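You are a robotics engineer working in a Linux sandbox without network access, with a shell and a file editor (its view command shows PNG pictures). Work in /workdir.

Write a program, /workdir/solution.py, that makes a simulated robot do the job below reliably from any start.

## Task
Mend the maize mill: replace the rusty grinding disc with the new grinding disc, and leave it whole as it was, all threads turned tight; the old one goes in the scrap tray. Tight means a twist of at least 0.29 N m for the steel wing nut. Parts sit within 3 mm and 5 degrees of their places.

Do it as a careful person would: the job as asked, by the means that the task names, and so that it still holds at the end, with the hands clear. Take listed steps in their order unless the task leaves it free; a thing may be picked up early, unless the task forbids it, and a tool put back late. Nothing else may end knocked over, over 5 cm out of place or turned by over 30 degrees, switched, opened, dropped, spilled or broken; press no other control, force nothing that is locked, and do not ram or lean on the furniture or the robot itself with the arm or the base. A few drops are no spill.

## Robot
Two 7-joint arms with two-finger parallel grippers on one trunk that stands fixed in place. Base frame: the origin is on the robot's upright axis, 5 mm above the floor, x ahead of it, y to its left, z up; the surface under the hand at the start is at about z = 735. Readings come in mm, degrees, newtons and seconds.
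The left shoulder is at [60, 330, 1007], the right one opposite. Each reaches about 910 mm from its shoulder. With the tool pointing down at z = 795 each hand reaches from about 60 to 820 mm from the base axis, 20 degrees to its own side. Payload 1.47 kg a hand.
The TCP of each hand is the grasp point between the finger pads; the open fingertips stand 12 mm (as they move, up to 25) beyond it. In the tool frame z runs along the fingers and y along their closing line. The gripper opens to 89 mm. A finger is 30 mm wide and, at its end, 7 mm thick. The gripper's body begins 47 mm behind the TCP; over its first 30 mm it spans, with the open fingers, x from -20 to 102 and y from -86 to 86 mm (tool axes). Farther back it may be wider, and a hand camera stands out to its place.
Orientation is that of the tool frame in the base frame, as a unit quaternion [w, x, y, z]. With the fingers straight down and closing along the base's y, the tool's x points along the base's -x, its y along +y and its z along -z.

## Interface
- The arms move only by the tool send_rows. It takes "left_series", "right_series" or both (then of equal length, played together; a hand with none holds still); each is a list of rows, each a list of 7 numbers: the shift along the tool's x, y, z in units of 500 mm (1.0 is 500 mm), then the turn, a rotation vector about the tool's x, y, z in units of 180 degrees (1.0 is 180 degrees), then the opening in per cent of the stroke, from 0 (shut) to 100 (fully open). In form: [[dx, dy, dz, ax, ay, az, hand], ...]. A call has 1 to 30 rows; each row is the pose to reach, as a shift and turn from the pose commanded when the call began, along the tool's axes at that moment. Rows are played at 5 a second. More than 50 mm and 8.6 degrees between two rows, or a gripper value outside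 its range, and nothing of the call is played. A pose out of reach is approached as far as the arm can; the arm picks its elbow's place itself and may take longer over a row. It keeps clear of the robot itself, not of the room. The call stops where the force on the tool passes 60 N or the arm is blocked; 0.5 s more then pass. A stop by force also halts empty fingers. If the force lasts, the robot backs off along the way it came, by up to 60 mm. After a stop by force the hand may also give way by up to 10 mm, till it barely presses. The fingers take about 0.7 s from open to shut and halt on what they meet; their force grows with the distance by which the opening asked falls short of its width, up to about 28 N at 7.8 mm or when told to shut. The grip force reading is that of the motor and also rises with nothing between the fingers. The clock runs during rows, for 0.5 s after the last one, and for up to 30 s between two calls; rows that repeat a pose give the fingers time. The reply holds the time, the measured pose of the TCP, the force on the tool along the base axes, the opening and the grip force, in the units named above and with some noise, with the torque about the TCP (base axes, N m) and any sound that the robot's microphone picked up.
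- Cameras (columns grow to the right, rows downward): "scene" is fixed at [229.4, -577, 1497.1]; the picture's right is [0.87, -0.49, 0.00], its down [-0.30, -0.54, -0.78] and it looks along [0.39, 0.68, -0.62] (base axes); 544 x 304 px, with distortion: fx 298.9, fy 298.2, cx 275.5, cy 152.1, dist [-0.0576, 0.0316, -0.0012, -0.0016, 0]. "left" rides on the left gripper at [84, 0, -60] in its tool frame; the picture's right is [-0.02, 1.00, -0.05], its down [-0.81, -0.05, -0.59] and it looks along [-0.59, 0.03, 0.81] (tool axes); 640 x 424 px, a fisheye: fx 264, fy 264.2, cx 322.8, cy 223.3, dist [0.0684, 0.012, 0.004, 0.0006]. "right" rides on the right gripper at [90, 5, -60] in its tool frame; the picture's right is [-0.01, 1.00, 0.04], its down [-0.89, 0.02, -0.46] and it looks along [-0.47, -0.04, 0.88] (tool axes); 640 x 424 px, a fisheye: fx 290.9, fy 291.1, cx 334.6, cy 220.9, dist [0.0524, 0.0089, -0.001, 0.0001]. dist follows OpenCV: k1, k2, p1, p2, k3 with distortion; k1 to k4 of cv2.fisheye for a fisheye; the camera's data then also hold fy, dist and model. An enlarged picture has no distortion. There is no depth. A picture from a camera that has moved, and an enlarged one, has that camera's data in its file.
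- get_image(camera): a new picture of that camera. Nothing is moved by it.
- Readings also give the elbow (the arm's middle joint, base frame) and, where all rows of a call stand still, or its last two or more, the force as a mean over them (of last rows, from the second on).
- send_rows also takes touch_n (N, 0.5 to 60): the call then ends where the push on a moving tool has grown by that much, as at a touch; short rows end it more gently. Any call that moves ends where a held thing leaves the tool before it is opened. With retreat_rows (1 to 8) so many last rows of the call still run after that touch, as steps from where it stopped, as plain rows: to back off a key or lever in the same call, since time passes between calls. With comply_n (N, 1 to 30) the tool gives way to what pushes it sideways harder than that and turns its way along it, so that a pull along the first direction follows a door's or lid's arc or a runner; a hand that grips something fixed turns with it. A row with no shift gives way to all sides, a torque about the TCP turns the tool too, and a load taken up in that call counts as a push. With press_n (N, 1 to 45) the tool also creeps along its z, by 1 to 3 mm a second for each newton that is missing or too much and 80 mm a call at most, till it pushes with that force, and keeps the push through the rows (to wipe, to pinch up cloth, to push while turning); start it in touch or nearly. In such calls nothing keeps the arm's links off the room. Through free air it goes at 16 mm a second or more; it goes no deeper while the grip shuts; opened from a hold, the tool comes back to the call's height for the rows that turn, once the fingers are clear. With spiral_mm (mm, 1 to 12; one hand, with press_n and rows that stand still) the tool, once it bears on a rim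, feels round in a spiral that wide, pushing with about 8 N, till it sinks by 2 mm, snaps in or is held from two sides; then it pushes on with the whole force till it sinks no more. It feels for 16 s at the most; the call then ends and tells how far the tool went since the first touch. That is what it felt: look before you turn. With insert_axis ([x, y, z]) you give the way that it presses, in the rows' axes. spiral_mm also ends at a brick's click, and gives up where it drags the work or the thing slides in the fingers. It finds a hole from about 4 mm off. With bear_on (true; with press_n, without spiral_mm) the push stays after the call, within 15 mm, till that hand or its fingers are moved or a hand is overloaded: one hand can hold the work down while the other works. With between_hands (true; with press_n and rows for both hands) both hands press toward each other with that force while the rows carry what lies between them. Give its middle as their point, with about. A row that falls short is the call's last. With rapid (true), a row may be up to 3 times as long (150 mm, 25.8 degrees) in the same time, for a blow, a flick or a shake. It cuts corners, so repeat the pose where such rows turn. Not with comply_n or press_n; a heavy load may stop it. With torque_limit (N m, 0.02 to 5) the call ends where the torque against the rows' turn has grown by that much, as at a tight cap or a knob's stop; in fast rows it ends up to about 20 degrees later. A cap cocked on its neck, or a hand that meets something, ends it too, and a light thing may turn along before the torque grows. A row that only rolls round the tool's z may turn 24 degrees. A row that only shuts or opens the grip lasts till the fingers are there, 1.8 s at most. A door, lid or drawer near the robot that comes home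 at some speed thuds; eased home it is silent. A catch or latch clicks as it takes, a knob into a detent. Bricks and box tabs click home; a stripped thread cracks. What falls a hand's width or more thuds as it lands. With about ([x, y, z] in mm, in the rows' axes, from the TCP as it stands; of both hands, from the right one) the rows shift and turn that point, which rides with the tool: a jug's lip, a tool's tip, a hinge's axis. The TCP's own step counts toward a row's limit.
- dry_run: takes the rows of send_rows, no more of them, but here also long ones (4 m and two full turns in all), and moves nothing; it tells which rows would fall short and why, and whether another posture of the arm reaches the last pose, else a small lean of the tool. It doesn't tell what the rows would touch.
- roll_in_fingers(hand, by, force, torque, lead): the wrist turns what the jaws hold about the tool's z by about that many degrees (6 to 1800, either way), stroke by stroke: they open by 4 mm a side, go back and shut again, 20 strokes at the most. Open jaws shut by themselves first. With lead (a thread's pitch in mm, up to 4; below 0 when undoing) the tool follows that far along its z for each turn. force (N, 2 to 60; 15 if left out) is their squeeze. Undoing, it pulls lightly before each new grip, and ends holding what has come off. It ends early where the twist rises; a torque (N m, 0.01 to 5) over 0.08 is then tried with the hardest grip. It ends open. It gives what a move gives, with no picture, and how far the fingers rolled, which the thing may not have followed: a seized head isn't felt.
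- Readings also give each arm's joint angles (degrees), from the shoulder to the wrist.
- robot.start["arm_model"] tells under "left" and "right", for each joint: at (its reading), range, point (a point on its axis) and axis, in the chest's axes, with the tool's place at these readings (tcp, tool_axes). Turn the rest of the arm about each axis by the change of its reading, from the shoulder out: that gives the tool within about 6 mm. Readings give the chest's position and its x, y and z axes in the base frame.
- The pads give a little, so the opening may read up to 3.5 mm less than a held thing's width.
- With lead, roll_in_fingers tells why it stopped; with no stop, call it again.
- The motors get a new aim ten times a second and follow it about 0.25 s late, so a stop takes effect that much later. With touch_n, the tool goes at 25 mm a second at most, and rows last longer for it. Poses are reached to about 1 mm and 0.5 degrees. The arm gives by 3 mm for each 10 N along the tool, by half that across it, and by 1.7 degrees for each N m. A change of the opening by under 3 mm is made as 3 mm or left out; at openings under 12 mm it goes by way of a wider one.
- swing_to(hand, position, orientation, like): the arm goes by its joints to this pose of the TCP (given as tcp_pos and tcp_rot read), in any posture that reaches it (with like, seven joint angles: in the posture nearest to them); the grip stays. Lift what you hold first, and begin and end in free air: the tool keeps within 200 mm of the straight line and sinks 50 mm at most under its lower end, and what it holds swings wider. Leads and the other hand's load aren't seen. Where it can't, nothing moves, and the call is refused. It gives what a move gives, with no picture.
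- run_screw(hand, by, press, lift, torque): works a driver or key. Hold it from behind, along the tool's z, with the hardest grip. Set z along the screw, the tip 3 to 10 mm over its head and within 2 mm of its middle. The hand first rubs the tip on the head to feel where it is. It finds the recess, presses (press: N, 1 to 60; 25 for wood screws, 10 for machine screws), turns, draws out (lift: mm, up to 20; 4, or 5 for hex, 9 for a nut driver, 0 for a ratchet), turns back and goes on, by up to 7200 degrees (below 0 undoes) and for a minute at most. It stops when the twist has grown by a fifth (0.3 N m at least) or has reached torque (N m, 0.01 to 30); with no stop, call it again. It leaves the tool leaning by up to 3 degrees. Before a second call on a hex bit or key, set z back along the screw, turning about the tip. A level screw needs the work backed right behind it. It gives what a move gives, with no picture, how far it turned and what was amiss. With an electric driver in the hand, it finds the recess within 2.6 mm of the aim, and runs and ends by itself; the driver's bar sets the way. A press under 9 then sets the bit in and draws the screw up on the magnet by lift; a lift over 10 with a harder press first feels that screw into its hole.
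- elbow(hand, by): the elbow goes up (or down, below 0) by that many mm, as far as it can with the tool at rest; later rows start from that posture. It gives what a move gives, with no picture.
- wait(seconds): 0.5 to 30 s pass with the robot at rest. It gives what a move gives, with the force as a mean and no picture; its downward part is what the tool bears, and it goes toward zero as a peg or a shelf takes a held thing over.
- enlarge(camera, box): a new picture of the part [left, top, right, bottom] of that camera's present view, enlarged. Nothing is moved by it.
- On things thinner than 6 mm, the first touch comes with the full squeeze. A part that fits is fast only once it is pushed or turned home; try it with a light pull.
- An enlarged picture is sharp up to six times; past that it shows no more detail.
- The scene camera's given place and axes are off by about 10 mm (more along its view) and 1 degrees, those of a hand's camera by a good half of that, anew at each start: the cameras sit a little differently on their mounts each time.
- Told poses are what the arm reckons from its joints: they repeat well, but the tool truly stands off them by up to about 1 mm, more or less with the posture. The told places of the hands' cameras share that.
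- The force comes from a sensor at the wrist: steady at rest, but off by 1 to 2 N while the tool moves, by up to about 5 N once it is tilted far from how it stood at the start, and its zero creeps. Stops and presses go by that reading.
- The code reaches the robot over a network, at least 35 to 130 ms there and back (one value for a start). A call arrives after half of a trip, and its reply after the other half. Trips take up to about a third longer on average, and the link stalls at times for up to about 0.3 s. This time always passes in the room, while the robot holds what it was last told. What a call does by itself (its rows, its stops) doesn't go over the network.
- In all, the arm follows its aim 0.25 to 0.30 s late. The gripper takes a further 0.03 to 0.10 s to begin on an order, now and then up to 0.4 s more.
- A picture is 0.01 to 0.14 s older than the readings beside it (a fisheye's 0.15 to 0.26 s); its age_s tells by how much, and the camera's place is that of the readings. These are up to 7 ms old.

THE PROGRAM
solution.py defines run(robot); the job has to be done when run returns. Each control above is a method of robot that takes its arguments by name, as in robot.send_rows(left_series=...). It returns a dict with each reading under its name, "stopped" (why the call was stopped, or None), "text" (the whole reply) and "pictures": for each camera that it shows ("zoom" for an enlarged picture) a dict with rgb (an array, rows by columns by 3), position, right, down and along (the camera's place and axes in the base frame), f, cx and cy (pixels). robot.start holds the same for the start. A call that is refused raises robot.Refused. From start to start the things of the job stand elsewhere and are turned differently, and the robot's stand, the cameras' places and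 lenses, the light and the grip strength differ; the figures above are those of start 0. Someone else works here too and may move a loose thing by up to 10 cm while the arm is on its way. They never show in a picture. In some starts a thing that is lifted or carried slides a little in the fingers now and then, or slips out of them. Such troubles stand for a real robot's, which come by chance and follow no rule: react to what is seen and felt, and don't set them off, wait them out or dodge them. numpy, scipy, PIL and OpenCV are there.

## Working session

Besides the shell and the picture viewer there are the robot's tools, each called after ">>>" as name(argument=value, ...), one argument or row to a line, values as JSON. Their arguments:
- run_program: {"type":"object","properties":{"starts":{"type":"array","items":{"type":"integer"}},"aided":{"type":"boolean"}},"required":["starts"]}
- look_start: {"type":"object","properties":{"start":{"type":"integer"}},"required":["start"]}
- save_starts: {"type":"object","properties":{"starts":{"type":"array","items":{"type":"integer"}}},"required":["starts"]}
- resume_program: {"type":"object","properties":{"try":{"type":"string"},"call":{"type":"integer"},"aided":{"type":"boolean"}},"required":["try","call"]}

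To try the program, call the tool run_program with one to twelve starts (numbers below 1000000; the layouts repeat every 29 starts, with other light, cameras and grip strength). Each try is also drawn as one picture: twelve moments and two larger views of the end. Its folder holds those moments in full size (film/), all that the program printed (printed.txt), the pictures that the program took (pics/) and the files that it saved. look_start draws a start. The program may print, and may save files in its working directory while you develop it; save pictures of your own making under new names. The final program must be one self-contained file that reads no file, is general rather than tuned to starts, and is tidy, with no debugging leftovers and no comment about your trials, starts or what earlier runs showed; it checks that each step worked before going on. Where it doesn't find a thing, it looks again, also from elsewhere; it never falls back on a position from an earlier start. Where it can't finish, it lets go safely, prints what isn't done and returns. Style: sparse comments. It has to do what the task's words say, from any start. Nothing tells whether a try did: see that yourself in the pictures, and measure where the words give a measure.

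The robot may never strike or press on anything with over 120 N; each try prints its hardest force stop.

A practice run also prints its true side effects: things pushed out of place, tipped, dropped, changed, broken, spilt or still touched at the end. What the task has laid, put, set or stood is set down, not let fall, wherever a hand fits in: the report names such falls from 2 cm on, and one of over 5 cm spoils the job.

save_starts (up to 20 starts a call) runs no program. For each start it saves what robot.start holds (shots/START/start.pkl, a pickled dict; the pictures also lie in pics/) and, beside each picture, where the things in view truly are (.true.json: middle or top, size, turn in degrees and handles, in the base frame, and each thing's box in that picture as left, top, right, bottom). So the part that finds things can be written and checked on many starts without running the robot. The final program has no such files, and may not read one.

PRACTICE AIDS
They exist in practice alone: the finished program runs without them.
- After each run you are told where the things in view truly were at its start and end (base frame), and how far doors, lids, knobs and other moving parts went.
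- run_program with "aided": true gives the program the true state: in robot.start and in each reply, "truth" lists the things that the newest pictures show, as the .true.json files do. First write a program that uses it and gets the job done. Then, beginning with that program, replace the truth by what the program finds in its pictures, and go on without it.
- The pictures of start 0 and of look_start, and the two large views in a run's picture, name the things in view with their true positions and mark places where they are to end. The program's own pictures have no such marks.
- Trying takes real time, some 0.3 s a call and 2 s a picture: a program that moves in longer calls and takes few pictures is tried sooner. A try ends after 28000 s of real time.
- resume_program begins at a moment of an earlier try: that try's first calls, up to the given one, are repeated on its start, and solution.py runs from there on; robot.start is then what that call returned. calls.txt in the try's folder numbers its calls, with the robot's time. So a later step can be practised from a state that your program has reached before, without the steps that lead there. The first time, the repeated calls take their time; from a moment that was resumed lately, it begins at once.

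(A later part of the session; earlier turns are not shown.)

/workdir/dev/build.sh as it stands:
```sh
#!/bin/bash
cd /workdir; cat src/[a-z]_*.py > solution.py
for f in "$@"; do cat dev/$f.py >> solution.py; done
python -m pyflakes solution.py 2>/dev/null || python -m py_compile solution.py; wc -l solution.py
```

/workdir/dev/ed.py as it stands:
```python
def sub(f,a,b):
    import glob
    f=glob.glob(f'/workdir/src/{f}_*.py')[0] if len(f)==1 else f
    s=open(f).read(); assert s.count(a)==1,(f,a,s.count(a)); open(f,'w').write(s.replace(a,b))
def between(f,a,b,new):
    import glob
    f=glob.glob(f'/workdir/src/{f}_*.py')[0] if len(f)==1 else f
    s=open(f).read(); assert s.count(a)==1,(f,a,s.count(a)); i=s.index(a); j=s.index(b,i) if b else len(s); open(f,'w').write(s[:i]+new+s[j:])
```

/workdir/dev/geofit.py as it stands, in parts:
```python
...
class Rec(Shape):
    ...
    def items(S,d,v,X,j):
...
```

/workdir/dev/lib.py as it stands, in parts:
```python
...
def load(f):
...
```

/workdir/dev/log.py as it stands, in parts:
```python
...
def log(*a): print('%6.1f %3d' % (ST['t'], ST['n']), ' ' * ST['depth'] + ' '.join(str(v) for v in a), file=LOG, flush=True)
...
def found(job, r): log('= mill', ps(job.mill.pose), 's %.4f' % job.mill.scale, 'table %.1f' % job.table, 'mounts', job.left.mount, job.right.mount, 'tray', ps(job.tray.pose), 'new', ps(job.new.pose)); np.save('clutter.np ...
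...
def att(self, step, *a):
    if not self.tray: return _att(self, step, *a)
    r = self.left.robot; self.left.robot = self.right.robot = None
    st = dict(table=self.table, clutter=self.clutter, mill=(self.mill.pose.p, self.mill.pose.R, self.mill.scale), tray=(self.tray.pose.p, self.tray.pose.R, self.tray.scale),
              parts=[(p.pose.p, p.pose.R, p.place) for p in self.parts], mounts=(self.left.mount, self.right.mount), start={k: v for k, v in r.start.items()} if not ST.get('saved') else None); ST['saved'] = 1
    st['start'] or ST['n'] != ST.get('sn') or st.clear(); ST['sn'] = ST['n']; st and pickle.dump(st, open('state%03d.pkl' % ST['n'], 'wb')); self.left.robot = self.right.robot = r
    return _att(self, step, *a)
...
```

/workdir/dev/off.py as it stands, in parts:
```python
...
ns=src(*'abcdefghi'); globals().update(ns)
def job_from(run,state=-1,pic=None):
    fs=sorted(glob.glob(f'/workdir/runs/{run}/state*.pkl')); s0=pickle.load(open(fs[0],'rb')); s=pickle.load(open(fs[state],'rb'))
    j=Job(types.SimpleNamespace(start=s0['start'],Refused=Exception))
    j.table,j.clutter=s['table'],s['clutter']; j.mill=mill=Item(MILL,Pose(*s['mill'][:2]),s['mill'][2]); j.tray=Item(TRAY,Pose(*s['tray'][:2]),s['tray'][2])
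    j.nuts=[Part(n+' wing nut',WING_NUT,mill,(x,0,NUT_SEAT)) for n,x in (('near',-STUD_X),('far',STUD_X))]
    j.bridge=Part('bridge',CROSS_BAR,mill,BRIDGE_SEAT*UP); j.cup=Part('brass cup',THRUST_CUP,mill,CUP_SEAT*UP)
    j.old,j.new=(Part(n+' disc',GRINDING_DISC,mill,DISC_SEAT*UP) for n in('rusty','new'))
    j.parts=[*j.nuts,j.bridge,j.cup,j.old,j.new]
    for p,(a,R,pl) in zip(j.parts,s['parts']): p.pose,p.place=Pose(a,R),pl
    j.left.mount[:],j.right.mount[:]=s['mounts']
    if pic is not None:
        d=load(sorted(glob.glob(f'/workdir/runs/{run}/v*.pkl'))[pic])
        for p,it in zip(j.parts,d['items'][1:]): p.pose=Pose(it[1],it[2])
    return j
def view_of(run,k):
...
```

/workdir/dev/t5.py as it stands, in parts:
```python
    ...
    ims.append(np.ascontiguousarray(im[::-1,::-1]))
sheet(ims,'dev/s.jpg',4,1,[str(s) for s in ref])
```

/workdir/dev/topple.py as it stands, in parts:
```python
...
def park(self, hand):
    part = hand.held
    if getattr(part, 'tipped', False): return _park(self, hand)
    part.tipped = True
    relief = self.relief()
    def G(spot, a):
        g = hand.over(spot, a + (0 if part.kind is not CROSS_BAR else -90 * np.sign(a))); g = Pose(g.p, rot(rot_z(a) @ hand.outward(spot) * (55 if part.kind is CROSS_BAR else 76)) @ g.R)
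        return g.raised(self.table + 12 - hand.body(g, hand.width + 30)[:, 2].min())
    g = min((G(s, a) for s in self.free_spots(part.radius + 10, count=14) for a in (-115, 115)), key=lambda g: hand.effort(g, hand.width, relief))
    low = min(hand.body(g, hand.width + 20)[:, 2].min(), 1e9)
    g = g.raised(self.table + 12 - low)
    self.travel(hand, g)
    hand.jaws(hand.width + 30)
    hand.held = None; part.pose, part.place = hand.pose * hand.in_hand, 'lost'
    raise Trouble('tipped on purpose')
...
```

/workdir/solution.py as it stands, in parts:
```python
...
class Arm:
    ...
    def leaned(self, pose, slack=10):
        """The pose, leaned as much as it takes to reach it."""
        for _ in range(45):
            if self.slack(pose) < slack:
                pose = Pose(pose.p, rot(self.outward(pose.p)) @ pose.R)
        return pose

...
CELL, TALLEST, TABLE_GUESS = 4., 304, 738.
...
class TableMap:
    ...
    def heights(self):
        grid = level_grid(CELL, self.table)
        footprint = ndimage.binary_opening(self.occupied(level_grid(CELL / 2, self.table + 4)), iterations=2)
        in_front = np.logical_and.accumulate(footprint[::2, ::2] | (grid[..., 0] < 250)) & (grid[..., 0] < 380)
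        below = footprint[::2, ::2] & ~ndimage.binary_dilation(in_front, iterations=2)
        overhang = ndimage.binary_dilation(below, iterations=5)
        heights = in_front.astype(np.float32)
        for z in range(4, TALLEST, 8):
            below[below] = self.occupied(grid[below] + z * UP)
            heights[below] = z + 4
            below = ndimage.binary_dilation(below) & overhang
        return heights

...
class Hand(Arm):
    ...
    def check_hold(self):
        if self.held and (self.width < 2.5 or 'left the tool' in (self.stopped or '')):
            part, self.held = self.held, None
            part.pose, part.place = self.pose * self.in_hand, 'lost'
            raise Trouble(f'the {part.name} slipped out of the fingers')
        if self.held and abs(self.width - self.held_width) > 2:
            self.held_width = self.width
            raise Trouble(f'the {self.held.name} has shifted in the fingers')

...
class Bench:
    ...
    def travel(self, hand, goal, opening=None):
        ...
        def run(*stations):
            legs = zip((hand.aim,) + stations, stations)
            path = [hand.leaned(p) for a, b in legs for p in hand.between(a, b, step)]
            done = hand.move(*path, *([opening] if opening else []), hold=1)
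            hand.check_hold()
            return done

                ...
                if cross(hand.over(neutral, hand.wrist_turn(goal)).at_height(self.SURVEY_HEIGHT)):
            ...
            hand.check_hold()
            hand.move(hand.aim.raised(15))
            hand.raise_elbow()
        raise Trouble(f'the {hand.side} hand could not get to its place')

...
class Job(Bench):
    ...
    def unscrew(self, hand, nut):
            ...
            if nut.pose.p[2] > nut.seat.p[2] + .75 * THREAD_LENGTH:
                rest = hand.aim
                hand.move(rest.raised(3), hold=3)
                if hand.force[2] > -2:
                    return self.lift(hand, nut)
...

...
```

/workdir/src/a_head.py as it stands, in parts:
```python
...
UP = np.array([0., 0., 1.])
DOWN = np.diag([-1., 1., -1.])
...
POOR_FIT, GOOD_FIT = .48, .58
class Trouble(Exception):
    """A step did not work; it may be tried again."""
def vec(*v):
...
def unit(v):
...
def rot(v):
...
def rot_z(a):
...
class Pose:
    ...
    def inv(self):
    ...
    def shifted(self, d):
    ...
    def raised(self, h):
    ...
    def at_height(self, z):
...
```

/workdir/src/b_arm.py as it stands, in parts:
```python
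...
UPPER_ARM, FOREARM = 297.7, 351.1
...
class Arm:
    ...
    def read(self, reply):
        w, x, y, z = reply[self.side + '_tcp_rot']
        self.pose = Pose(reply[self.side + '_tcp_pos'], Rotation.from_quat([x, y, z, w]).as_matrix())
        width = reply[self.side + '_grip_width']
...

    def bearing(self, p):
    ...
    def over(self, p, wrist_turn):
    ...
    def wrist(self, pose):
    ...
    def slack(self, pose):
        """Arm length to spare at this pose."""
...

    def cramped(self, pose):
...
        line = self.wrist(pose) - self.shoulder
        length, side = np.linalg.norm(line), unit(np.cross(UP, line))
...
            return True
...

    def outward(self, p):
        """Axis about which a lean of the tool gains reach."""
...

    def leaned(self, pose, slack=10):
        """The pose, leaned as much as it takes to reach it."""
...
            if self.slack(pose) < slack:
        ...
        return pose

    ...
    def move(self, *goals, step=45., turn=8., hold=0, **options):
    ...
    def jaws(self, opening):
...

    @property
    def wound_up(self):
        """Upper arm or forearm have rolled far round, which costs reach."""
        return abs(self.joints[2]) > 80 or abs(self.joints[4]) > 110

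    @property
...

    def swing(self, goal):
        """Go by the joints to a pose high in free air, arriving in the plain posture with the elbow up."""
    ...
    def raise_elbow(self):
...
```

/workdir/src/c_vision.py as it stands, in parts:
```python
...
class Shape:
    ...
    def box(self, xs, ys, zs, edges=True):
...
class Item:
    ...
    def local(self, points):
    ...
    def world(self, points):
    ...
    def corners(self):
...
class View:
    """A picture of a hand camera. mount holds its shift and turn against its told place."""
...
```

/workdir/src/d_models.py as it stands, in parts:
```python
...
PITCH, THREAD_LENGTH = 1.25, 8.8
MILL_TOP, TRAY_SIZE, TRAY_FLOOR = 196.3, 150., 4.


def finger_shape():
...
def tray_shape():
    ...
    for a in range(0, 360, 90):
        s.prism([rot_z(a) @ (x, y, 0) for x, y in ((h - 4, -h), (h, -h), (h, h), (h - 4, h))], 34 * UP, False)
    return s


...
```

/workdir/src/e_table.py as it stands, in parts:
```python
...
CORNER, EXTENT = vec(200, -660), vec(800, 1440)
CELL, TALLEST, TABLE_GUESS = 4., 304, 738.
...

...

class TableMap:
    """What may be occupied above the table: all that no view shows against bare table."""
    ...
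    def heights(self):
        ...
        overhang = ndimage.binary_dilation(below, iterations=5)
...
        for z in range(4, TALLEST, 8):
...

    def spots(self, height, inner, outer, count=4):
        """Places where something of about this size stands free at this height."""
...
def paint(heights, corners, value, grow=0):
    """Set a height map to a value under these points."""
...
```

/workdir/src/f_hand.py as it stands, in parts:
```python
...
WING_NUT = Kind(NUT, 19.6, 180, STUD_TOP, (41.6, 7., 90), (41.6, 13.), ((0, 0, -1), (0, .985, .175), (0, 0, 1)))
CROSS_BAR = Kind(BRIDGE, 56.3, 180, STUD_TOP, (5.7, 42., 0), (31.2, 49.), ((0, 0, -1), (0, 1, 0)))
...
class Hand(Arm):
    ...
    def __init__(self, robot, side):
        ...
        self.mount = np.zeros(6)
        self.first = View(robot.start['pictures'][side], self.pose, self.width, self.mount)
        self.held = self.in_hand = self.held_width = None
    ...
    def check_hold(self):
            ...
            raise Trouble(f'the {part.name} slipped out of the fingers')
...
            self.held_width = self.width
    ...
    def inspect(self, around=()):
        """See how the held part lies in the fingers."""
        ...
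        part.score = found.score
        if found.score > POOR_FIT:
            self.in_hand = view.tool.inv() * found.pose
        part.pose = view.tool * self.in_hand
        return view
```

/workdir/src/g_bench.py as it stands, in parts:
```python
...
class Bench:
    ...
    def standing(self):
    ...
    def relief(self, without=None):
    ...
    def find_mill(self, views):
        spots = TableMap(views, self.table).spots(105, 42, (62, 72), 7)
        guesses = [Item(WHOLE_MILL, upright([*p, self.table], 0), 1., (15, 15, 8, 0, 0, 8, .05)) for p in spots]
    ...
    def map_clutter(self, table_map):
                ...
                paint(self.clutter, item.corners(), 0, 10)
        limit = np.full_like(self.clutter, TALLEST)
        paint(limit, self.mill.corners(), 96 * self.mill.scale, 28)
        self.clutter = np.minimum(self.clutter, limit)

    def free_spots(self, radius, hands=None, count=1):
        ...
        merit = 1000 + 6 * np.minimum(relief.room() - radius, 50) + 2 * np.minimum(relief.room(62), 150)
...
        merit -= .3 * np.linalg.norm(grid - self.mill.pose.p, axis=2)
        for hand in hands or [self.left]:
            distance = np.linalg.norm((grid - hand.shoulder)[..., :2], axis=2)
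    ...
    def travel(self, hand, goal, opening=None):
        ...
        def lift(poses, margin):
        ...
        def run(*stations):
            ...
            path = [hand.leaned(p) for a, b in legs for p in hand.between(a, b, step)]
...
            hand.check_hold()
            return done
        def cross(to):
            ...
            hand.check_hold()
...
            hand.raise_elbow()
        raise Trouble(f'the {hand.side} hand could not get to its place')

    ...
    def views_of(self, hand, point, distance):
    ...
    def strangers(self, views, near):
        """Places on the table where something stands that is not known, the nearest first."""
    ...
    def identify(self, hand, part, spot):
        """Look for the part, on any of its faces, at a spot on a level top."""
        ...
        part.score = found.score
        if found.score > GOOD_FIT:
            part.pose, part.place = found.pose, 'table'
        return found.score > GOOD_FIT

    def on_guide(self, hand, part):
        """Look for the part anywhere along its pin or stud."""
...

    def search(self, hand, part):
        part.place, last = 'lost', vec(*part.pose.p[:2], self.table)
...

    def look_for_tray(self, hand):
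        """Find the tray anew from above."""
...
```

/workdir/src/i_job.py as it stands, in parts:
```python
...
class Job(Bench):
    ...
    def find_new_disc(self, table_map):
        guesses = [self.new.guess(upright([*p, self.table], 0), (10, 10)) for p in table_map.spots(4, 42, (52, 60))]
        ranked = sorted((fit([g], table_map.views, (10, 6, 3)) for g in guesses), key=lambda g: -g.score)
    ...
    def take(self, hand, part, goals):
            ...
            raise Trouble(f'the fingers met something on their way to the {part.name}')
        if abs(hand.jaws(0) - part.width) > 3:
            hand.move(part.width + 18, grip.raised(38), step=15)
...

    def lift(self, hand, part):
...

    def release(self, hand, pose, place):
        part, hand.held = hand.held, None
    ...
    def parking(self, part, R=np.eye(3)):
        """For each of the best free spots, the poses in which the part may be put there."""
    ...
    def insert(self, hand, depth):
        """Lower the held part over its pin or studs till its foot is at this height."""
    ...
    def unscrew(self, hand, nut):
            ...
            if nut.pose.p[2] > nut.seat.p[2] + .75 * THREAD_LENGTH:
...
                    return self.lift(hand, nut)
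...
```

```bash
cd /workdir && python - <<'E'
import sys; sys.path.insert(0,'dev')
from ed import *
between('b','    def cramped(','    def outward(','''    def cramped(self, pose):
        """The wrist would be close to a shoulder, or bent backward."""
        line = self.wrist(pose) - self.shoulder
        length, side = np.linalg.norm(line), unit(np.cross(UP, line))
        if min(length, np.linalg.norm(self.wrist(pose) - self.shoulder * (1, -1, 1))) < 230:
            return True
        dip = np.degrees(np.arccos(min(1, (length ** 2 + FOREARM ** 2 - UPPER_ARM ** 2) / (2 * length * FOREARM)))) + 13
        return np.cross(rot(side * dip) @ unit(line), pose.R[:, 2]) @ side < .1

''')
sub('b','for _ in range(45):','for _ in range(40):')
sub('g','''            done = hand.move(*path, *([opening] if opening else []), hold=1)
''','''            done = hand.slack(path[-1]) > 5 and hand.move(*path, *([opening] if opening else []), hold=1)
''')
sub('g','''            hand.move(hand.aim.raised(15))
            hand.raise_elbow()
''','''            back = hand.aim.shifted(rot_z(hand.bearing(hand.aim.p)) @ (-60, 0, 0))
            hand.move(back if hand.stretched and not lift([back], 12) else hand.aim.raised(15))
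            hand.raise_elbow()
''')
sub('b','''    def swing(self, goal):''','''    @property
    def stretched(self):
        return self.joints[3] < 35

    def swing(self, goal):''')
sub('e','CELL, TALLEST, TABLE_GUESS = 4., 304, 738.','CELL, TALLEST, TABLE_GUESS = 4., 304, 738.\nOFF_TABLE = 1.  # stands in height maps for the space before the front edge')
sub('e','heights = in_front.astype(np.float32)','heights = OFF_TABLE * in_front.astype(np.float32)')
sub('g','''        merit -= .3 * np.linalg.norm(grid - self.mill.pose.p, axis=2)
''','''        merit += 3 * np.minimum(CELL * ndimage.distance_transform_edt(self.clutter != OFF_TABLE), 160)
        merit -= .3 * np.linalg.norm(grid - self.mill.pose.p, axis=2)
''')
between('i','    def lift(self','    def release(','''    def lift(self, hand, part):
        """Draw the gripped part up clear of its place, pulling harder if it sits tight."""
        start = hand.pose
        clear = hand.aim.at_height(start.p[2] + (part.guide_top + 10 - part.pose.p[2] if part.place == 'mill' else 25))
        for pull in (0,) if part.kind is WING_NUT else (0, 12, 24):
            hand.move(clear.raised(pull), step=6, hold=1)
            if hand.pose.p[2] > clear.p[2] - 4 or hand.width < part.width - 3:
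                hand.held, hand.held_width, hand.in_hand, part.place = part, part.width, start.inv() * part.pose, 'hand'
                return hand.inspect(self.standing())
        hand.move(start, hand.width + 14, start.raised(38), step=10)
        raise Trouble(f'the {part.name} did not come free')

''')
sub('i','''                rest = hand.aim
                hand.move(rest.raised(3), hold=3)
                if hand.force[2] > -2:''','''                rest, height = hand.aim, hand.pose.p[2]
                hand.move(rest.at_height(height + 5), hold=3)
                if hand.pose.p[2] > height + 3:''')
sub('f','''        if self.held and abs(self.width - self.held_width) > 2:''','''        if self.held and abs(self.width - self.held_width) > 2.5:''')
s=open('dev/log.py').read()
s=s.replace("pickle.dump(st, open('state%03d.pkl' % ST['n'], 'wb'))","st['start'] or ST['n'] != ST.get('sn') or st.clear(); ST['sn'] = ST['n']; st and pickle.dump(st, open('state%03d.pkl' % ST['n'], 'wb'))")
open('dev/log.py','w').write(s)
E
python - <<'E'
import re,glob,numpy as np
nom={'wing nut':41.6,'bridge':5.7,'cup':23.9,'disc':34}
for f in sorted(glob.glob('/workdir/runs/010*/log.txt')+glob.glob('/workdir/runs/009*/log.txt')):
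    o={}
    for l in open(f):
        m=re.search(r' s (\S+) table',l)
        if m: s=float(m[1])
        m=re.search(r'\] w (\S+) f',l)
        if m: w=float(m[1])
        if '= held' in l:
            k=[k for k in nom if k in l][0]; o.setdefault(k,[]).append(w-nom[k]*s)
    print(f[14:-8],{k:(round(min(v),1),round(max(v),1)) for k,v in o.items()})
E
```

```text
009_start16 {'wing nut': (0.2, 0.4), 'bridge': (0.3, 0.3), 'cup': (-0.2, -0.2), 'disc': (-0.4, -0.0)}
009_start24 {'wing nut': (0.2, 0.6), 'bridge': (0.2, 0.2), 'cup': (-0.1, -0.1), 'disc': (-0.4, -0.0)}
009_start39 {'wing nut': (0.3, 0.7)}
009_start4 {'wing nut': (-4.8, 0.4)}
009_start7 {'wing nut': (0.2, 0.2), 'bridge': (0.1, 0.1), 'cup': (-0.2, -0.2), 'disc': (-0.2, -0.2)}
009_start8 {'wing nut': (0.6, 0.6), 'bridge': (0.4, 0.4)}
010_start105 {'wing nut': (0.6, 0.6), 'bridge': (0.4, 0.4), 'cup': (-0.1, -0.1), 'disc': (-0.7, -0.3)}
010_start106 {'wing nut': (0.5, 0.5), 'bridge': (0.0, 0.0), 'cup': (0.1, 0.1), 'disc': (-0.4, 0.1)}
010_start109 {'wing nut': (0.2, 0.2), 'bridge': (0.5, 0.5), 'cup': (0.0, 0.0), 'disc': (-0.0, -0.0)}
010_start39 {'wing nut': (0.2, 0.2), 'bridge': (0.2, 0.2), 'cup': (-0.2, -0.2), 'disc': (-0.8, 0.0)}
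010_start4 {'wing nut': (0.4, 0.4), 'bridge': (0.4, 0.4), 'cup': (-0.3, -0.3), 'disc': (-0.5, -0.5)}
010_start8 {'wing nut': (0.6, 0.6), 'bridge': (0.4, 0.4), 'cup': (-0.0, -0.0), 'disc': (-0.4, -0.1)}
```

```bash
cd /workdir && python - <<'E'
import sys; sys.path.insert(0,'dev')
from ed import *
sub('i','''                if hand.pose.p[2] > height + 3:
''','''                if hand.pose.p[2] > height + 3:
                    nut.pose = nut.pose.raised(hand.pose.p[2] - height)
''')
sub('i','if abs(hand.jaws(0) - part.width) > 3:','if abs(hand.jaws(0) - part.width) > 2.5:')
sub('dev/topple.py',"if getattr(part, 'tipped', False):","if getattr(part, 'tipped', False) or part.kind is WING_NUT:")
sub('dev/topple.py',"(55 if part.kind is CROSS_BAR else 76)","(72 if part.kind is CROSS_BAR else 62)")
sub('dev/topple.py',"hand.jaws(hand.width + 30)","hand.jaws(hand.width + 30); hand.move(hand.aim.shifted(-30 * hand.aim.R[:, 2]), hold=2)")
from off import *
j=job_from('010_start105',0); h=j.left
for r in (340,400,500,600,700,780):
    g=h.over([60+r,330,765],0); print(r,[p for p in range(0,60,5) if not h.cramped(Pose(g.p,rot(h.outward(g.p)*p)@g.R))][-1:], [a for a in (60,90,120) if not h.cramped(Pose(g.p,rot(rot_z(a)@h.outward(g.p)*50)@g.R))])
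ims=[]
for run in ('010_start105','010_start39','010_start8','010_start109'):
    j=job_from(run,0); pts=[]
    for p in j.parts[:5]:
        g=j.parking(p)[0][0]; p.pose,p.place=g,'table'; pts.append(g.p[:2].round().tolist())
    print(run,pts)
    im=cv2.applyColorMap((np.sqrt(j.relief().heights[::-1,::-1]/304)*255).astype(np.uint8),cv2.COLORMAP_TURBO); ims.append(cv2.resize(im,None,fx=1.6,fy=1.6,interpolation=0))
cv2.imwrite('dev/s.jpg',np.vstack([np.hstack(ims[:2]),np.hstack(ims[2:])]))
E
dev/build.sh log topple
```

```text
340 [5] [90, 120]
400 [10] [90, 120]
500 [15] [90, 120]
600 [20] [60, 90, 120]
700 [25] [60, 90, 120]
780 [35] [60, 90, 120]
010_start105 [[432.0, 64.0], [492.0, -100.0], [444.0, 504.0], [408.0, 212.0], [392.0, 132.0]]
010_start39 [[436.0, -56.0], [440.0, -144.0], [392.0, 76.0], [548.0, 292.0], [412.0, -248.0]]
010_start8 [[492.0, 260.0], [432.0, 8.0], [440.0, -136.0], [432.0, 208.0], [420.0, 108.0]]
010_start109 [[444.0, 288.0], [544.0, 352.0], [440.0, -92.0], [460.0, 356.0], [408.0, -192.0]]
1784 solution.py
```

View /workdir/dev/s.jpg

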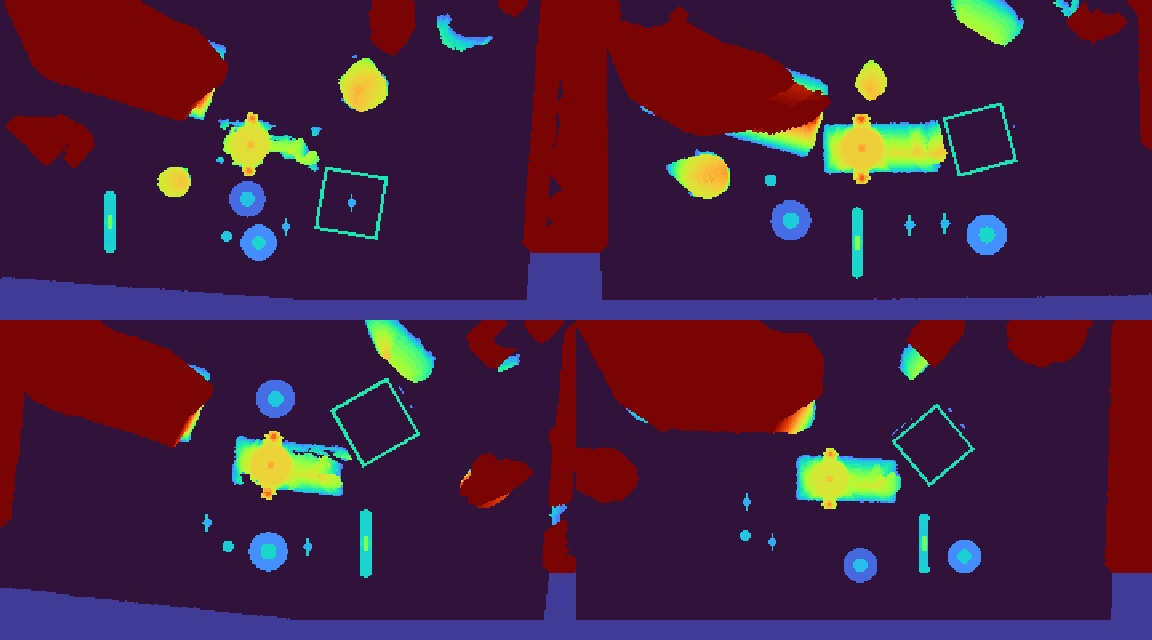

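```bash
cd /workdir && cat > dev/t7.py <<'E'
import sys; sys.path.insert(0,'dev')
from off import *
import os,re
code=open('src/e_table.py').read()
runs=[r for r in sorted(os.listdir('runs')) if r[:3] in('009','010','012')]
ims=[]
for run in runs:
    vs=[v for v in (view_of(run,k) for k in range(19)) if v.lens is not None]
    m=re.search(r'= mill \[(.*?)\].* table (\S+).* new \[(.*?)\]',open(f'runs/{run}/log.txt').read()); mp=np.array(m[1].split(),float); T=float(m[2]); nd=np.array(m[3].split(),float)
    st=pickle.load(open(sorted(glob.glob(f'runs/{run}/state*.pkl'))[0],'rb')); s0=st['start']
    if s0:
        for k,side in enumerate(('left','right')): vs.append(View(s0['pictures'][side],Pose(s0[side+'_tcp_pos'],DOWN),88.7,st['mounts'][k]))
    for v in vs:
        if hasattr(v,'d'): v.mount=st['mounts'][v.d['side']=='right']
    o=[];row=[]
    for thr in (150,4000):
        exec(code.replace('> 150)','> %d)'%thr),ns); tm=ns['TableMap'](vs,T); h=tm.heights()
        high=ns['TableMap']([v for v in vs if v.tool.p[2]>1090],TABLE_GUESS)
        a=[int(np.linalg.norm(p-mp[:2])) for p in high.spots(105,42,(62,72),7)]; b=[int(np.linalg.norm(p-nd[:2])) for p in tm.spots(4,42,(52,60))]
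        o.append((int(np.argmin(a)),min(a),int(np.argmin(b)),min(b)))
        row.append(cv2.applyColorMap((np.sqrt(h[::-1,::-1]/304)*255).astype(np.uint8),cv2.COLORMAP_TURBO)[20:,30:-30])
    print(run,o); ims.append(np.vstack(row))
cv2.imwrite('dev/s.jpg',np.vstack([np.hstack(ims[i:i+4]) for i in (2,6)]))
E
python dev/t7.py
```

```text
009_start16 [(0, 12, 0, 3), (0, 12, 0, 3)]
009_start24 [(0, 7, 0, 0), (0, 9, 0, 0)]
009_start39 [(5, 6, 1, 0), (5, 6, 1, 0)]
009_start4 [(1, 12, 0, 2), (0, 12, 0, 2)]
009_start7 [(0, 11, 0, 3), (0, 15, 0, 3)]
009_start8 [(0, 8, 0, 1), (0, 8, 0, 1)]
010_start105 [(1, 15, 0, 3), (1, 15, 0, 3)]
010_start106 [(1, 15, 0, 4), (1, 15, 0, 4)]
010_start109 [(0, 10, 0, 4), (0, 10, 0, 4)]
010_start39 [(2, 6, 0, 0), (5, 5, 0, 0)]
010_start4 [(1, 12, 0, 2), (1, 12, 0, 2)]
010_start8 [(1, 7, 0, 0), (1, 7, 0, 0)]
012_start105 [(3, 7, 0, 2), (3, 7, 0, 2)]
012_start109 [(1, 6, 0, 1), (1, 6, 0, 1)]
012_start112 [(3, 10, 0, 3), (4, 12, 0, 3)]
```

View /workdir/dev/s.jpg

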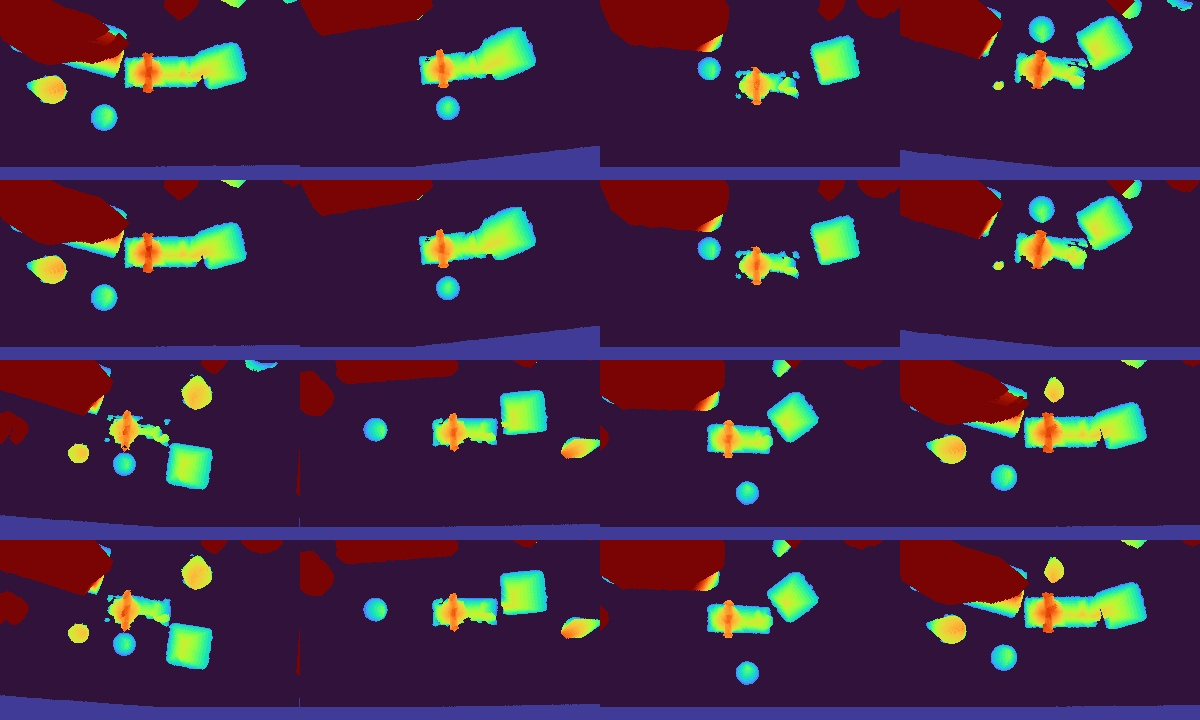

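```bash
cd /workdir && python - <<'E'
import sys; sys.path.insert(0,'dev')
from ed import *
sub('e','> 150)','> 2500)')
sub('g','spots(105, 42, (62, 72), 7)','spots(105, 42, (62, 72), 14)')
sub('i','table_map.spots(4, 42, (52, 60))','table_map.spots(4, 42, (52, 60), 8)')
sub('e','inner, outer, count=4):','inner, outer, count):')
sub('d','''34 * UP, False)
''','''34 * UP, False)
    s.box((-h, h), (-h, h), (0, TRAY_FLOOR - 1), False)
''')
sub('d','''MILL_TOP, TRAY_SIZE, TRAY_FLOOR = 196.3, 150., 4.
''','''MILL_TOP, TRAY_SIZE, TRAY_FLOOR = 196.3, 150., 4.
BOARD = [(x, y, 20.) for x in (-56, 56) for y in (-190, 88)]
''')
sub('g','''        limit = np.full_like(self.clutter, TALLEST)
        paint(limit, self.mill.corners(), 96 * self.mill.scale, 28)
        self.clutter = np.minimum(self.clutter, limit)
''','''        least, most = np.zeros_like(self.clutter), np.full_like(self.clutter, TALLEST)
        paint(least, self.mill.world(BOARD), BOARD[0][2])
        paint(most, self.mill.corners(), 96 * self.mill.scale, 28)
        self.clutter = self.clutter.clip(least, most)
''')
between('g','    def search(self','    def look_for_tray(','''    def floor_under(self, point):
        in_tray = np.abs(self.tray.local(point)[:2]).max() < TRAY_SIZE / 2
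        return vec(*point[:2], self.table + TRAY_FLOOR * in_tray)

    def search(self, hand, part):
        """Look where the part was last, then round that place, then from farther off."""
        part.place, last = 'lost', self.floor_under(part.pose.p)
        if self.on_guide(hand, part) if np.hypot(*(last - part.seat.p)[:2]) < 50 else self.identify(hand, part, last):
            return
        views, tried = [], []
        for distance in (60, 200):
            views += self.views_of(hand, last, distance)
            for spot in self.strangers(views, last):
                if all(np.linalg.norm(spot - other) > 8 for other in tried) and self.identify(hand, part, spot):
                    return
                tried.append(spot)
        raise Trouble(f'the {part.name} was not found')

''')
E
dev/build.sh log topple
```

```text
1794 solution.py
```

>>> run_program(
  starts=[112,115,118],
  aided=true,
)

```text
start 112: the program ran to its end; ended at 770 s after 380 calls; force stops 0; side effects: none; picture: runs/014_start112/film.png
truly, at the start (base frame, mm): new grinding disc middle [542.0, 269.0, 758.0], turned 147.0 degrees; brass thrust cup middle [633.0, 49.0, 885.0], turned -92.0 degrees; mill bridge middle [633.0, 49.0, 910.0], turned -92.0 degrees; steel wing nut middle [568.0, 52.0, 914.0], turned -92.0 degrees; steel wing nut middle [699.0, 47.0, 916.0], turned -142.0 degrees; rusty grinding disc middle [633.0, 49.0, 866.0], turned -92.0 degrees; scrap top [577.0, -204.0, 752.0], turned -105.0 degrees
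truly, at the end (base frame, mm): new grinding disc middle [542.0, 269.0, 758.0], turned 147.0 degrees; brass thrust cup middle [636.0, 379.0, 756.0], turned 42.0 degrees; mill bridge middle [548.0, 488.0, 775.0], turned -52.0 degrees; steel wing nut middle [465.0, 183.0, 757.0], turned -120.0 degrees; steel wing nut middle [437.0, -52.0, 757.0], turned -120.0 degrees; rusty grinding disc middle [633.0, 49.0, 866.0], turned -92.0 degrees; scrap top [577.0, -204.0, 752.0], turned -105.0 degrees
near wing nut table 0
far wing nut table 0
Trying again: tipped on purpose.
bridge table 0
Trying again: tipped on purpose.
Trying again: the brass cup was not found.
brass cup table 0
The mill is mended.

start 115: the program ran to its end; ended at 770 s after 368 calls; force stops 0; side effects: none; picture: runs/014_start115/film.png
truly, at the start (base frame, mm): new grinding disc middle [472.0, -119.0, 743.0], turned -79.0 degrees; brass thrust cup middle [626.0, -28.0, 872.0], turned -96.0 degrees; mill bridge middle [626.0, -28.0, 897.0], turned -96.0 degrees; steel wing nut middle [560.0, -20.0, 902.0], turned -1.0 degrees; steel wing nut middle [692.0, -35.0, 901.0], turned -96.0 degrees; rusty grinding disc middle [626.0, -28.0, 852.0], turned -96.0 degrees; scrap top [534.0, -360.0, 736.0], turned -63.0 degrees
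truly, at the end (base frame, mm): new grinding disc middle [472.0, -119.0, 743.0], turned -79.0 degrees; brass thrust cup middle [674.0, 422.0, 741.0], turned 143.0 degrees; mill bridge middle [430.0, 238.0, 760.0], turned -116.0 degrees; steel wing nut middle [473.0, 124.0, 742.0], turned 60.0 degrees; steel wing nut middle [417.0, 52.0, 742.0], turned 60.0 degrees; rusty grinding disc middle [626.0, -28.0, 852.0], turned -96.0 degrees; scrap top [534.0, -360.0, 736.0], turned -63.0 degrees; scrap tray middle [534.0, -360.0, 746.0], turned -63.0 degrees
near wing nut table 0
far wing nut table 0
Trying again: tipped on purpose.
Trying again: the bridge was not found.
bridge table 0
Trying again: tipped on purpose.
brass cup table 0
The mill is mended.

start 118: the program ran to its end; ended at 692 s after 378 calls; force stops 0; side effects: none; picture: runs/014_start118/film.png
truly, at the start (base frame, mm): new grinding disc middle [463.0, 496.0, 751.0], turned 23.0 degrees; brass thrust cup middle [579.0, 209.0, 877.0], turned -86.0 degrees; mill bridge middle [579.0, 209.0, 901.0], turned -86.0 degrees; steel wing nut middle [514.0, 204.0, 907.0], turned 109.0 degrees; steel wing nut middle [644.0, 214.0, 905.0], turned 60.0 degrees; rusty grinding disc middle [579.0, 209.0, 858.0], turned -86.0 degrees; scrap top [681.0, -72.0, 744.0], turned -74.0 degrees
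truly, at the end (base frame, mm): new grinding disc middle [463.0, 496.0, 751.0], turned 23.0 degrees; brass thrust cup middle [401.0, -47.0, 749.0], turned -108.0 degrees; mill bridge middle [415.0, -239.0, 767.0], turned -149.0 degrees; steel wing nut middle [429.0, 355.0, 750.0], turned 90.0 degrees; steel wing nut middle [408.0, 76.0, 750.0], turned 60.0 degrees; rusty grinding disc middle [579.0, 209.0, 858.0], turned -86.0 degrees; scrap top [681.0, -72.0, 744.0], turned -74.0 degrees; jar of honey middle [601.0, 581.0, 792.0], turned 2.0 degrees
near wing nut table 0
far wing nut table 0
Trying again: tipped on purpose.
Trying again: the bridge is out of reach.
Trying again: the bridge slipped out of the fingers.
bridge table 0
Trying again: tipped on purpose.
brass cup table 0
The mill is mended.
```

```bash
cd /workdir && cat > dev/F <<'E'
#!/bin/bash
grep -v ' pic ' /workdir/runs/$1/log.txt | grep -A1 --no-group-separator 'TROUBLE\|= seen\|> stand_up\|= grip\|= held\|left the tool\|NEWPLACE\|> identify' | awk '/> identify/{id=1;next} id&&/> travel/{print;id=0;next} /TROUBLE|= seen (True|False)|> stand_up|= grip|= held|left the tool|NEWPLACE/' | sed 's/  */ /g; s/, /,/g; s/f \[.*q \[/q [/; s/np.float64//; s/approached as far as the arm can//; s/\(seen False.*score [0-9.]*\).*/\1/' | uniq | awk -v a=$2 -v b=$3 '$1>=a && $1<=b' | cut -c1-170 | head -${4:-30}
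E
chmod +x dev/F; for s in 112 115 118; do grep 'TROUBLE' runs/014_start$s/log.txt | awk '{print $1}' | uniq | tr '\n' ' '; echo; done; t() { grep 'tipped' runs/014_start$1/log.txt | awk '{print $1}' | uniq | sed -n $2p; }; dev/F 014_start112 $(t 112 2) 900 16; echo; dev/F 014_start115 $(t 115 1) 900 16; echo; dev/F 014_start118 $(t 118 1) 900 22
```

```text
511.1 540.7 674.0 
470.5 602.9 606.1 662.8 
375.1 434.0 477.3 592.4 
 540.7 268 TROUBLE tipped on purpose
 540.7 268 > travel left [408.7 87.4 842.9] 88.7
 548.3 271 = seen False brass cup score 0.31
 568.1 280 > travel left [426.8 88.5 842.9] 88.7
 575.3 282 NEWPLACE brass thrust cup [425. 88. 759.] -> [475. 78. 759.] tilt 90
 575.3 283 = seen False brass cup score 0.01
 575.3 283 > travel left [260. 236. 842.9] 88.7
 579.9 286 = seen False brass cup score 0.17
 579.9 286 > travel left [ 552. -108. 842.9] 88.7
 585.7 289 = seen False brass cup score 0.26
 585.7 289 > travel left [727.7 4.9 986.7] 88.7
 597.4 293 = seen False brass cup score 0.02
 597.4 293 > travel left [261.9 402.3 842.9] 88.7
 606.1 296 = seen False brass cup score 0.35
 606.1 296 > travel left [ 514. -276. 842.9] 88.7
 613.5 299 = seen False brass cup score 0.28

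 470.5 226 TROUBLE tipped on purpose
 470.5 226 > travel left [437.4 251.8 827.4] 88.7
 475.8 229 = seen False bridge score 0.30
 497.2 238 > travel left [432.1 241.2 827.4] 88.7
 504.6 241 = seen False bridge score 0.57
 504.6 241 > travel left [ 689.9 172.9 1009.4] 88.7
 512.5 245 = seen False bridge score 0.16
 512.5 245 > travel left [636. 68. 836.3] 88.7
 521.9 249 = seen False bridge score 0.18
 521.9 249 > travel left [ 715.1 -107.6 871.1] 88.7
 536.5 253 = seen False bridge score 0.06
 536.5 253 > travel left [ 679.3 -190.5 827.4] 88.7
 543.4 256 = seen False bridge score 0.17
 543.4 256 > travel left [ 636.5 -233.9 827.4] 88.7
 549.4 259 = seen False bridge score 0.12
 573.5 269 > travel left [ 690.2 -102.3 865. ] 88.7

 375.1 205 TROUBLE tipped on purpose
 375.1 205 > travel left [416.4 -24.7 835.3] 88.7
 380.3 208 = seen False bridge score 0.34
 401.1 217 > travel left [410.2 -39.7 835.3] 88.7
 408.2 220 = seen True bridge score 0.59 [418.1 -21.3 750.7] y156.9 t87.5 TRUE d [11.1 24.7 10.7] y67.0 t90
 408.2 220 > stand_up left bridge
 408.2 220 = grip ((426.8550843748992),0)
 416.0 223 = seen True bridge score 0.70 [417.9 -21.2 751.4] y157.0 t89.7 TRUE d [10.9 24.8 11.4] y67.0 t90
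 423.4 227 NEWPLACE mill bridge [407. -46. 751.] -> [407. -46. 777.] tilt 90
 423.4 228 = held bridge score 0.71 in_hand [-46.58 -0.04 15.09] axis [57.3 -0.08] yaw 89.9 [417. -21.3 776.3] y156.8 t90.1 TRUE d [10. 24.7 11.3] y160.0 t90
 427.0 231 = held bridge score 0.70 in_hand [-46.61 -0.07 15.23] axis [57.29 -0.07] yaw 89.9 [ 442.5 -224.6 796.5] y122.2 t87.0 TRUE d [22.5 14.4 12.5] y-167.0 t87
 434.0 236 = seen True bridge score 0.64 [ 441.7 -227.3 751.3] y122.6 t89.9 TRUE d [22.7 13.7 11.3] y32.0 t90
 434.0 236 TROUBLE the bridge is out of reach
 434.0 236 > stand_up left bridge
 434.0 236 = grip ((392.60805581492684),0)
 438.4 239 = seen True bridge score 0.66 [ 441.4 -227.1 751.3] y122.7 t89.8 TRUE d [22.4 13.9 11.3] y32.0 t90
 446.0 243 NEWPLACE mill bridge [ 419. -240. 759.] -> [ 418. -241. 777.] tilt 90
 446.0 244 = held bridge score 0.68 in_hand [-46.6 -0.14 15.69] axis [57.3 0.02] yaw 90.0 [ 440.6 -227. 776.4] y122.5 t89.8 TRUE d [22.6 14. 11.4] y30.0 t90
 452.9 247 = held bridge score 0.72 in_hand [-46.7 -0.17 15.66] axis [57.3 0.07] yaw 90.1 [392.5 -70.1 797.5] y-47.6 t90.3 TRUE d [-20.5 -18.1 11.5] y-165.0 t90
 459.4 252 = seen True bridge score 0.73 [393.4 -71. 751.6] y-47.2 t90.0 TRUE d [-19.6 -20. 11.6] y-137.0 t90
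 459.4 252 = grip ((42.82787454564782),42)
 469.7 256 = seen True bridge score 0.59 [393. -70.3 749.9] y-47.0 t88.4 TRUE d [-20. -19.3 9.9] y-137.0 t90
```

```bash
cd /workdir && dev/L 014_start118 469.7 477.3 190 | uniq | grep -v TROUB | head -8; dev/F 014_start118 477 592 14 | cut -c1-120; python - <<'E'
import sys; sys.path.insert(0,'dev')
from off import *
import re
ims=[]
for run,ts in (('014_start115',(504.6,)),('014_start118',(408.2,469.7))):
    for t in ts:
        k=[int(l.split()[-1]) for l in open(f'runs/{run}/log.txt') if ' pic ' in l and abs(float(l.split()[0])-t)<.05][0]; print(run,k)
        v=view_of(run,k); ims.append(cv2.resize(v.rgb[...,::-1],(450,450)))
cv2.imwrite('dev/s.jpg',np.hstack(ims))
E
```

```text
 469.7 255 . l 3 [431.2,-35.5,808.7] w 47.9 f [-0.6,-0.3,-0.2] m [0.03,-0.04,0.0] q [0,37,35,107,23,56,-122] 
 469.7 255 > observe left bridge
 469.7 256 = seen True bridge score 0.59 [393. -70.3 749.9] y-47.0 t88.4 TRUE d [-20. -19.3 9.9] y-137.0 t90
 472.5 257 . l 3 [431.1,-34.9,792.3] w 47.9 f [-0.3,-0.1,-0.7] m [-0.03,0.04,0.0] q [0,39,34,107,23,54,-122] 
 474.4 258 . l 6 {'touch_n': 5} [430.3,-35.6,768.1] w 47.9 f [-0.6,-0.1,-0.2] m [0.0,-0.02,0.01] q [1,42,32,106,23,52,-124] 
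 475.6 259 . l 1 [430.9,-35.9,768.5] w 30.4 f [0.0,-0.4,1.1] m [0.0,-0.06,0.01] q [1,42,32,106,23,52,-124] 
 477.3 260 . l 6 [430.8,-35.0,793.6] w 0.0 f [-0.4,0.0,-0.6] m [-0.02,0.02,-0.01] q [0,38,33,107,24,55,-123] / stopped in row 6 (left hand): the held thing left the tool; 
 477.3 260 > inspect 
 477.3 260 . send l 6 [430.8,-35.0,793.6] w 0.0 q [0,38,33,107,24,55,-123] / stopped in row 6 (left hand): the held thin
 477.3 260 TROUBLE the bridge slipped out of the fingers
 477.3 260 > travel left [393.1 -69.5 835.3] 88.7
 484.2 263 = seen False bridge score 0.28
 504.9 272 > travel left [408. -55.2 835.3] 88.7
 512.0 275 = seen True bridge score 0.58 [392.5 -69.6 752.7] y-47.4 t93.9 TRUE d [-20.5 -18.6 12.7] y-137.0 t90
 512.0 275 > stand_up left bridge
 512.0 275 = grip ((222.5609621055653),0)
 520.1 278 = seen True bridge score 0.72 [392.7 -69.7 751.6] y-47.7 t90.1 TRUE d [-20.3 -18.7 11.6] y-137.0 t90
 528.1 283 = held bridge score 0.72 in_hand [-46.14 0.01 14.89] axis [57.28 -0.11] yaw 89.9 [392.9 -69.6 776.8] y-47.8 t
 535.2 286 = held bridge score 0.72 in_hand [-46.05 0.02 14.95] axis [57.29 -0.17] yaw 89.8 [ 429.9 -230.6 797.4] y121.3
 540.8 290 = seen True bridge score 0.68 [ 430.5 -230.4 751.3] y121.6 t89.8 TRUE d [22.5 13.6 11.3] y31.0 t90
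 540.8 290 = grip ((391.5692795258406),-21)
 545.3 293 = seen True bridge score 0.75 [ 430.5 -230.4 751.1] y121.6 t89.5 TRUE d [22.5 13.6 11.1] y31.0 t90
014_start115 36
014_start118 36
014_start118 45
```

View /workdir/dev/s.jpg

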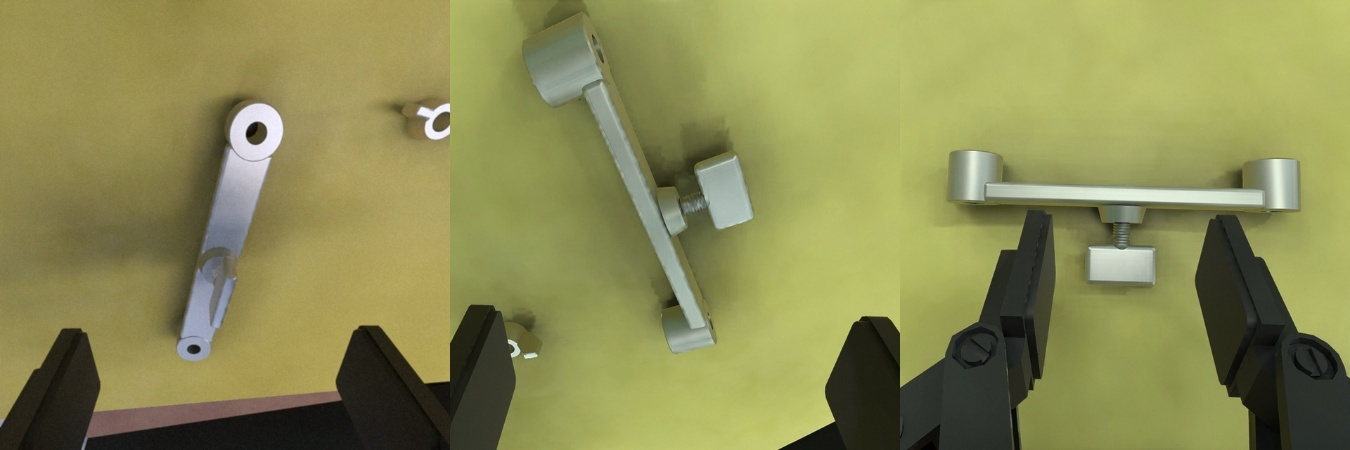

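```bash
cd /workdir && python - <<'E'
import sys; sys.path.insert(0,'dev')
from ed import *
sub('g','''        if found.score > GOOD_FIT:
            part.pose, part.place = found.pose, 'table'
        return found.score > GOOD_FIT''','''        if found.score > POOR_FIT:
            part.pose, part.place = found.pose, 'table'
        return found.score > POOR_FIT''')
sub('g',"self.floor_under(part.pose.p)","self.floor_under(part.world(part.kind.height / 2 * UP))")
E
dev/build.sh log
```

```text
1766 solution.py
```

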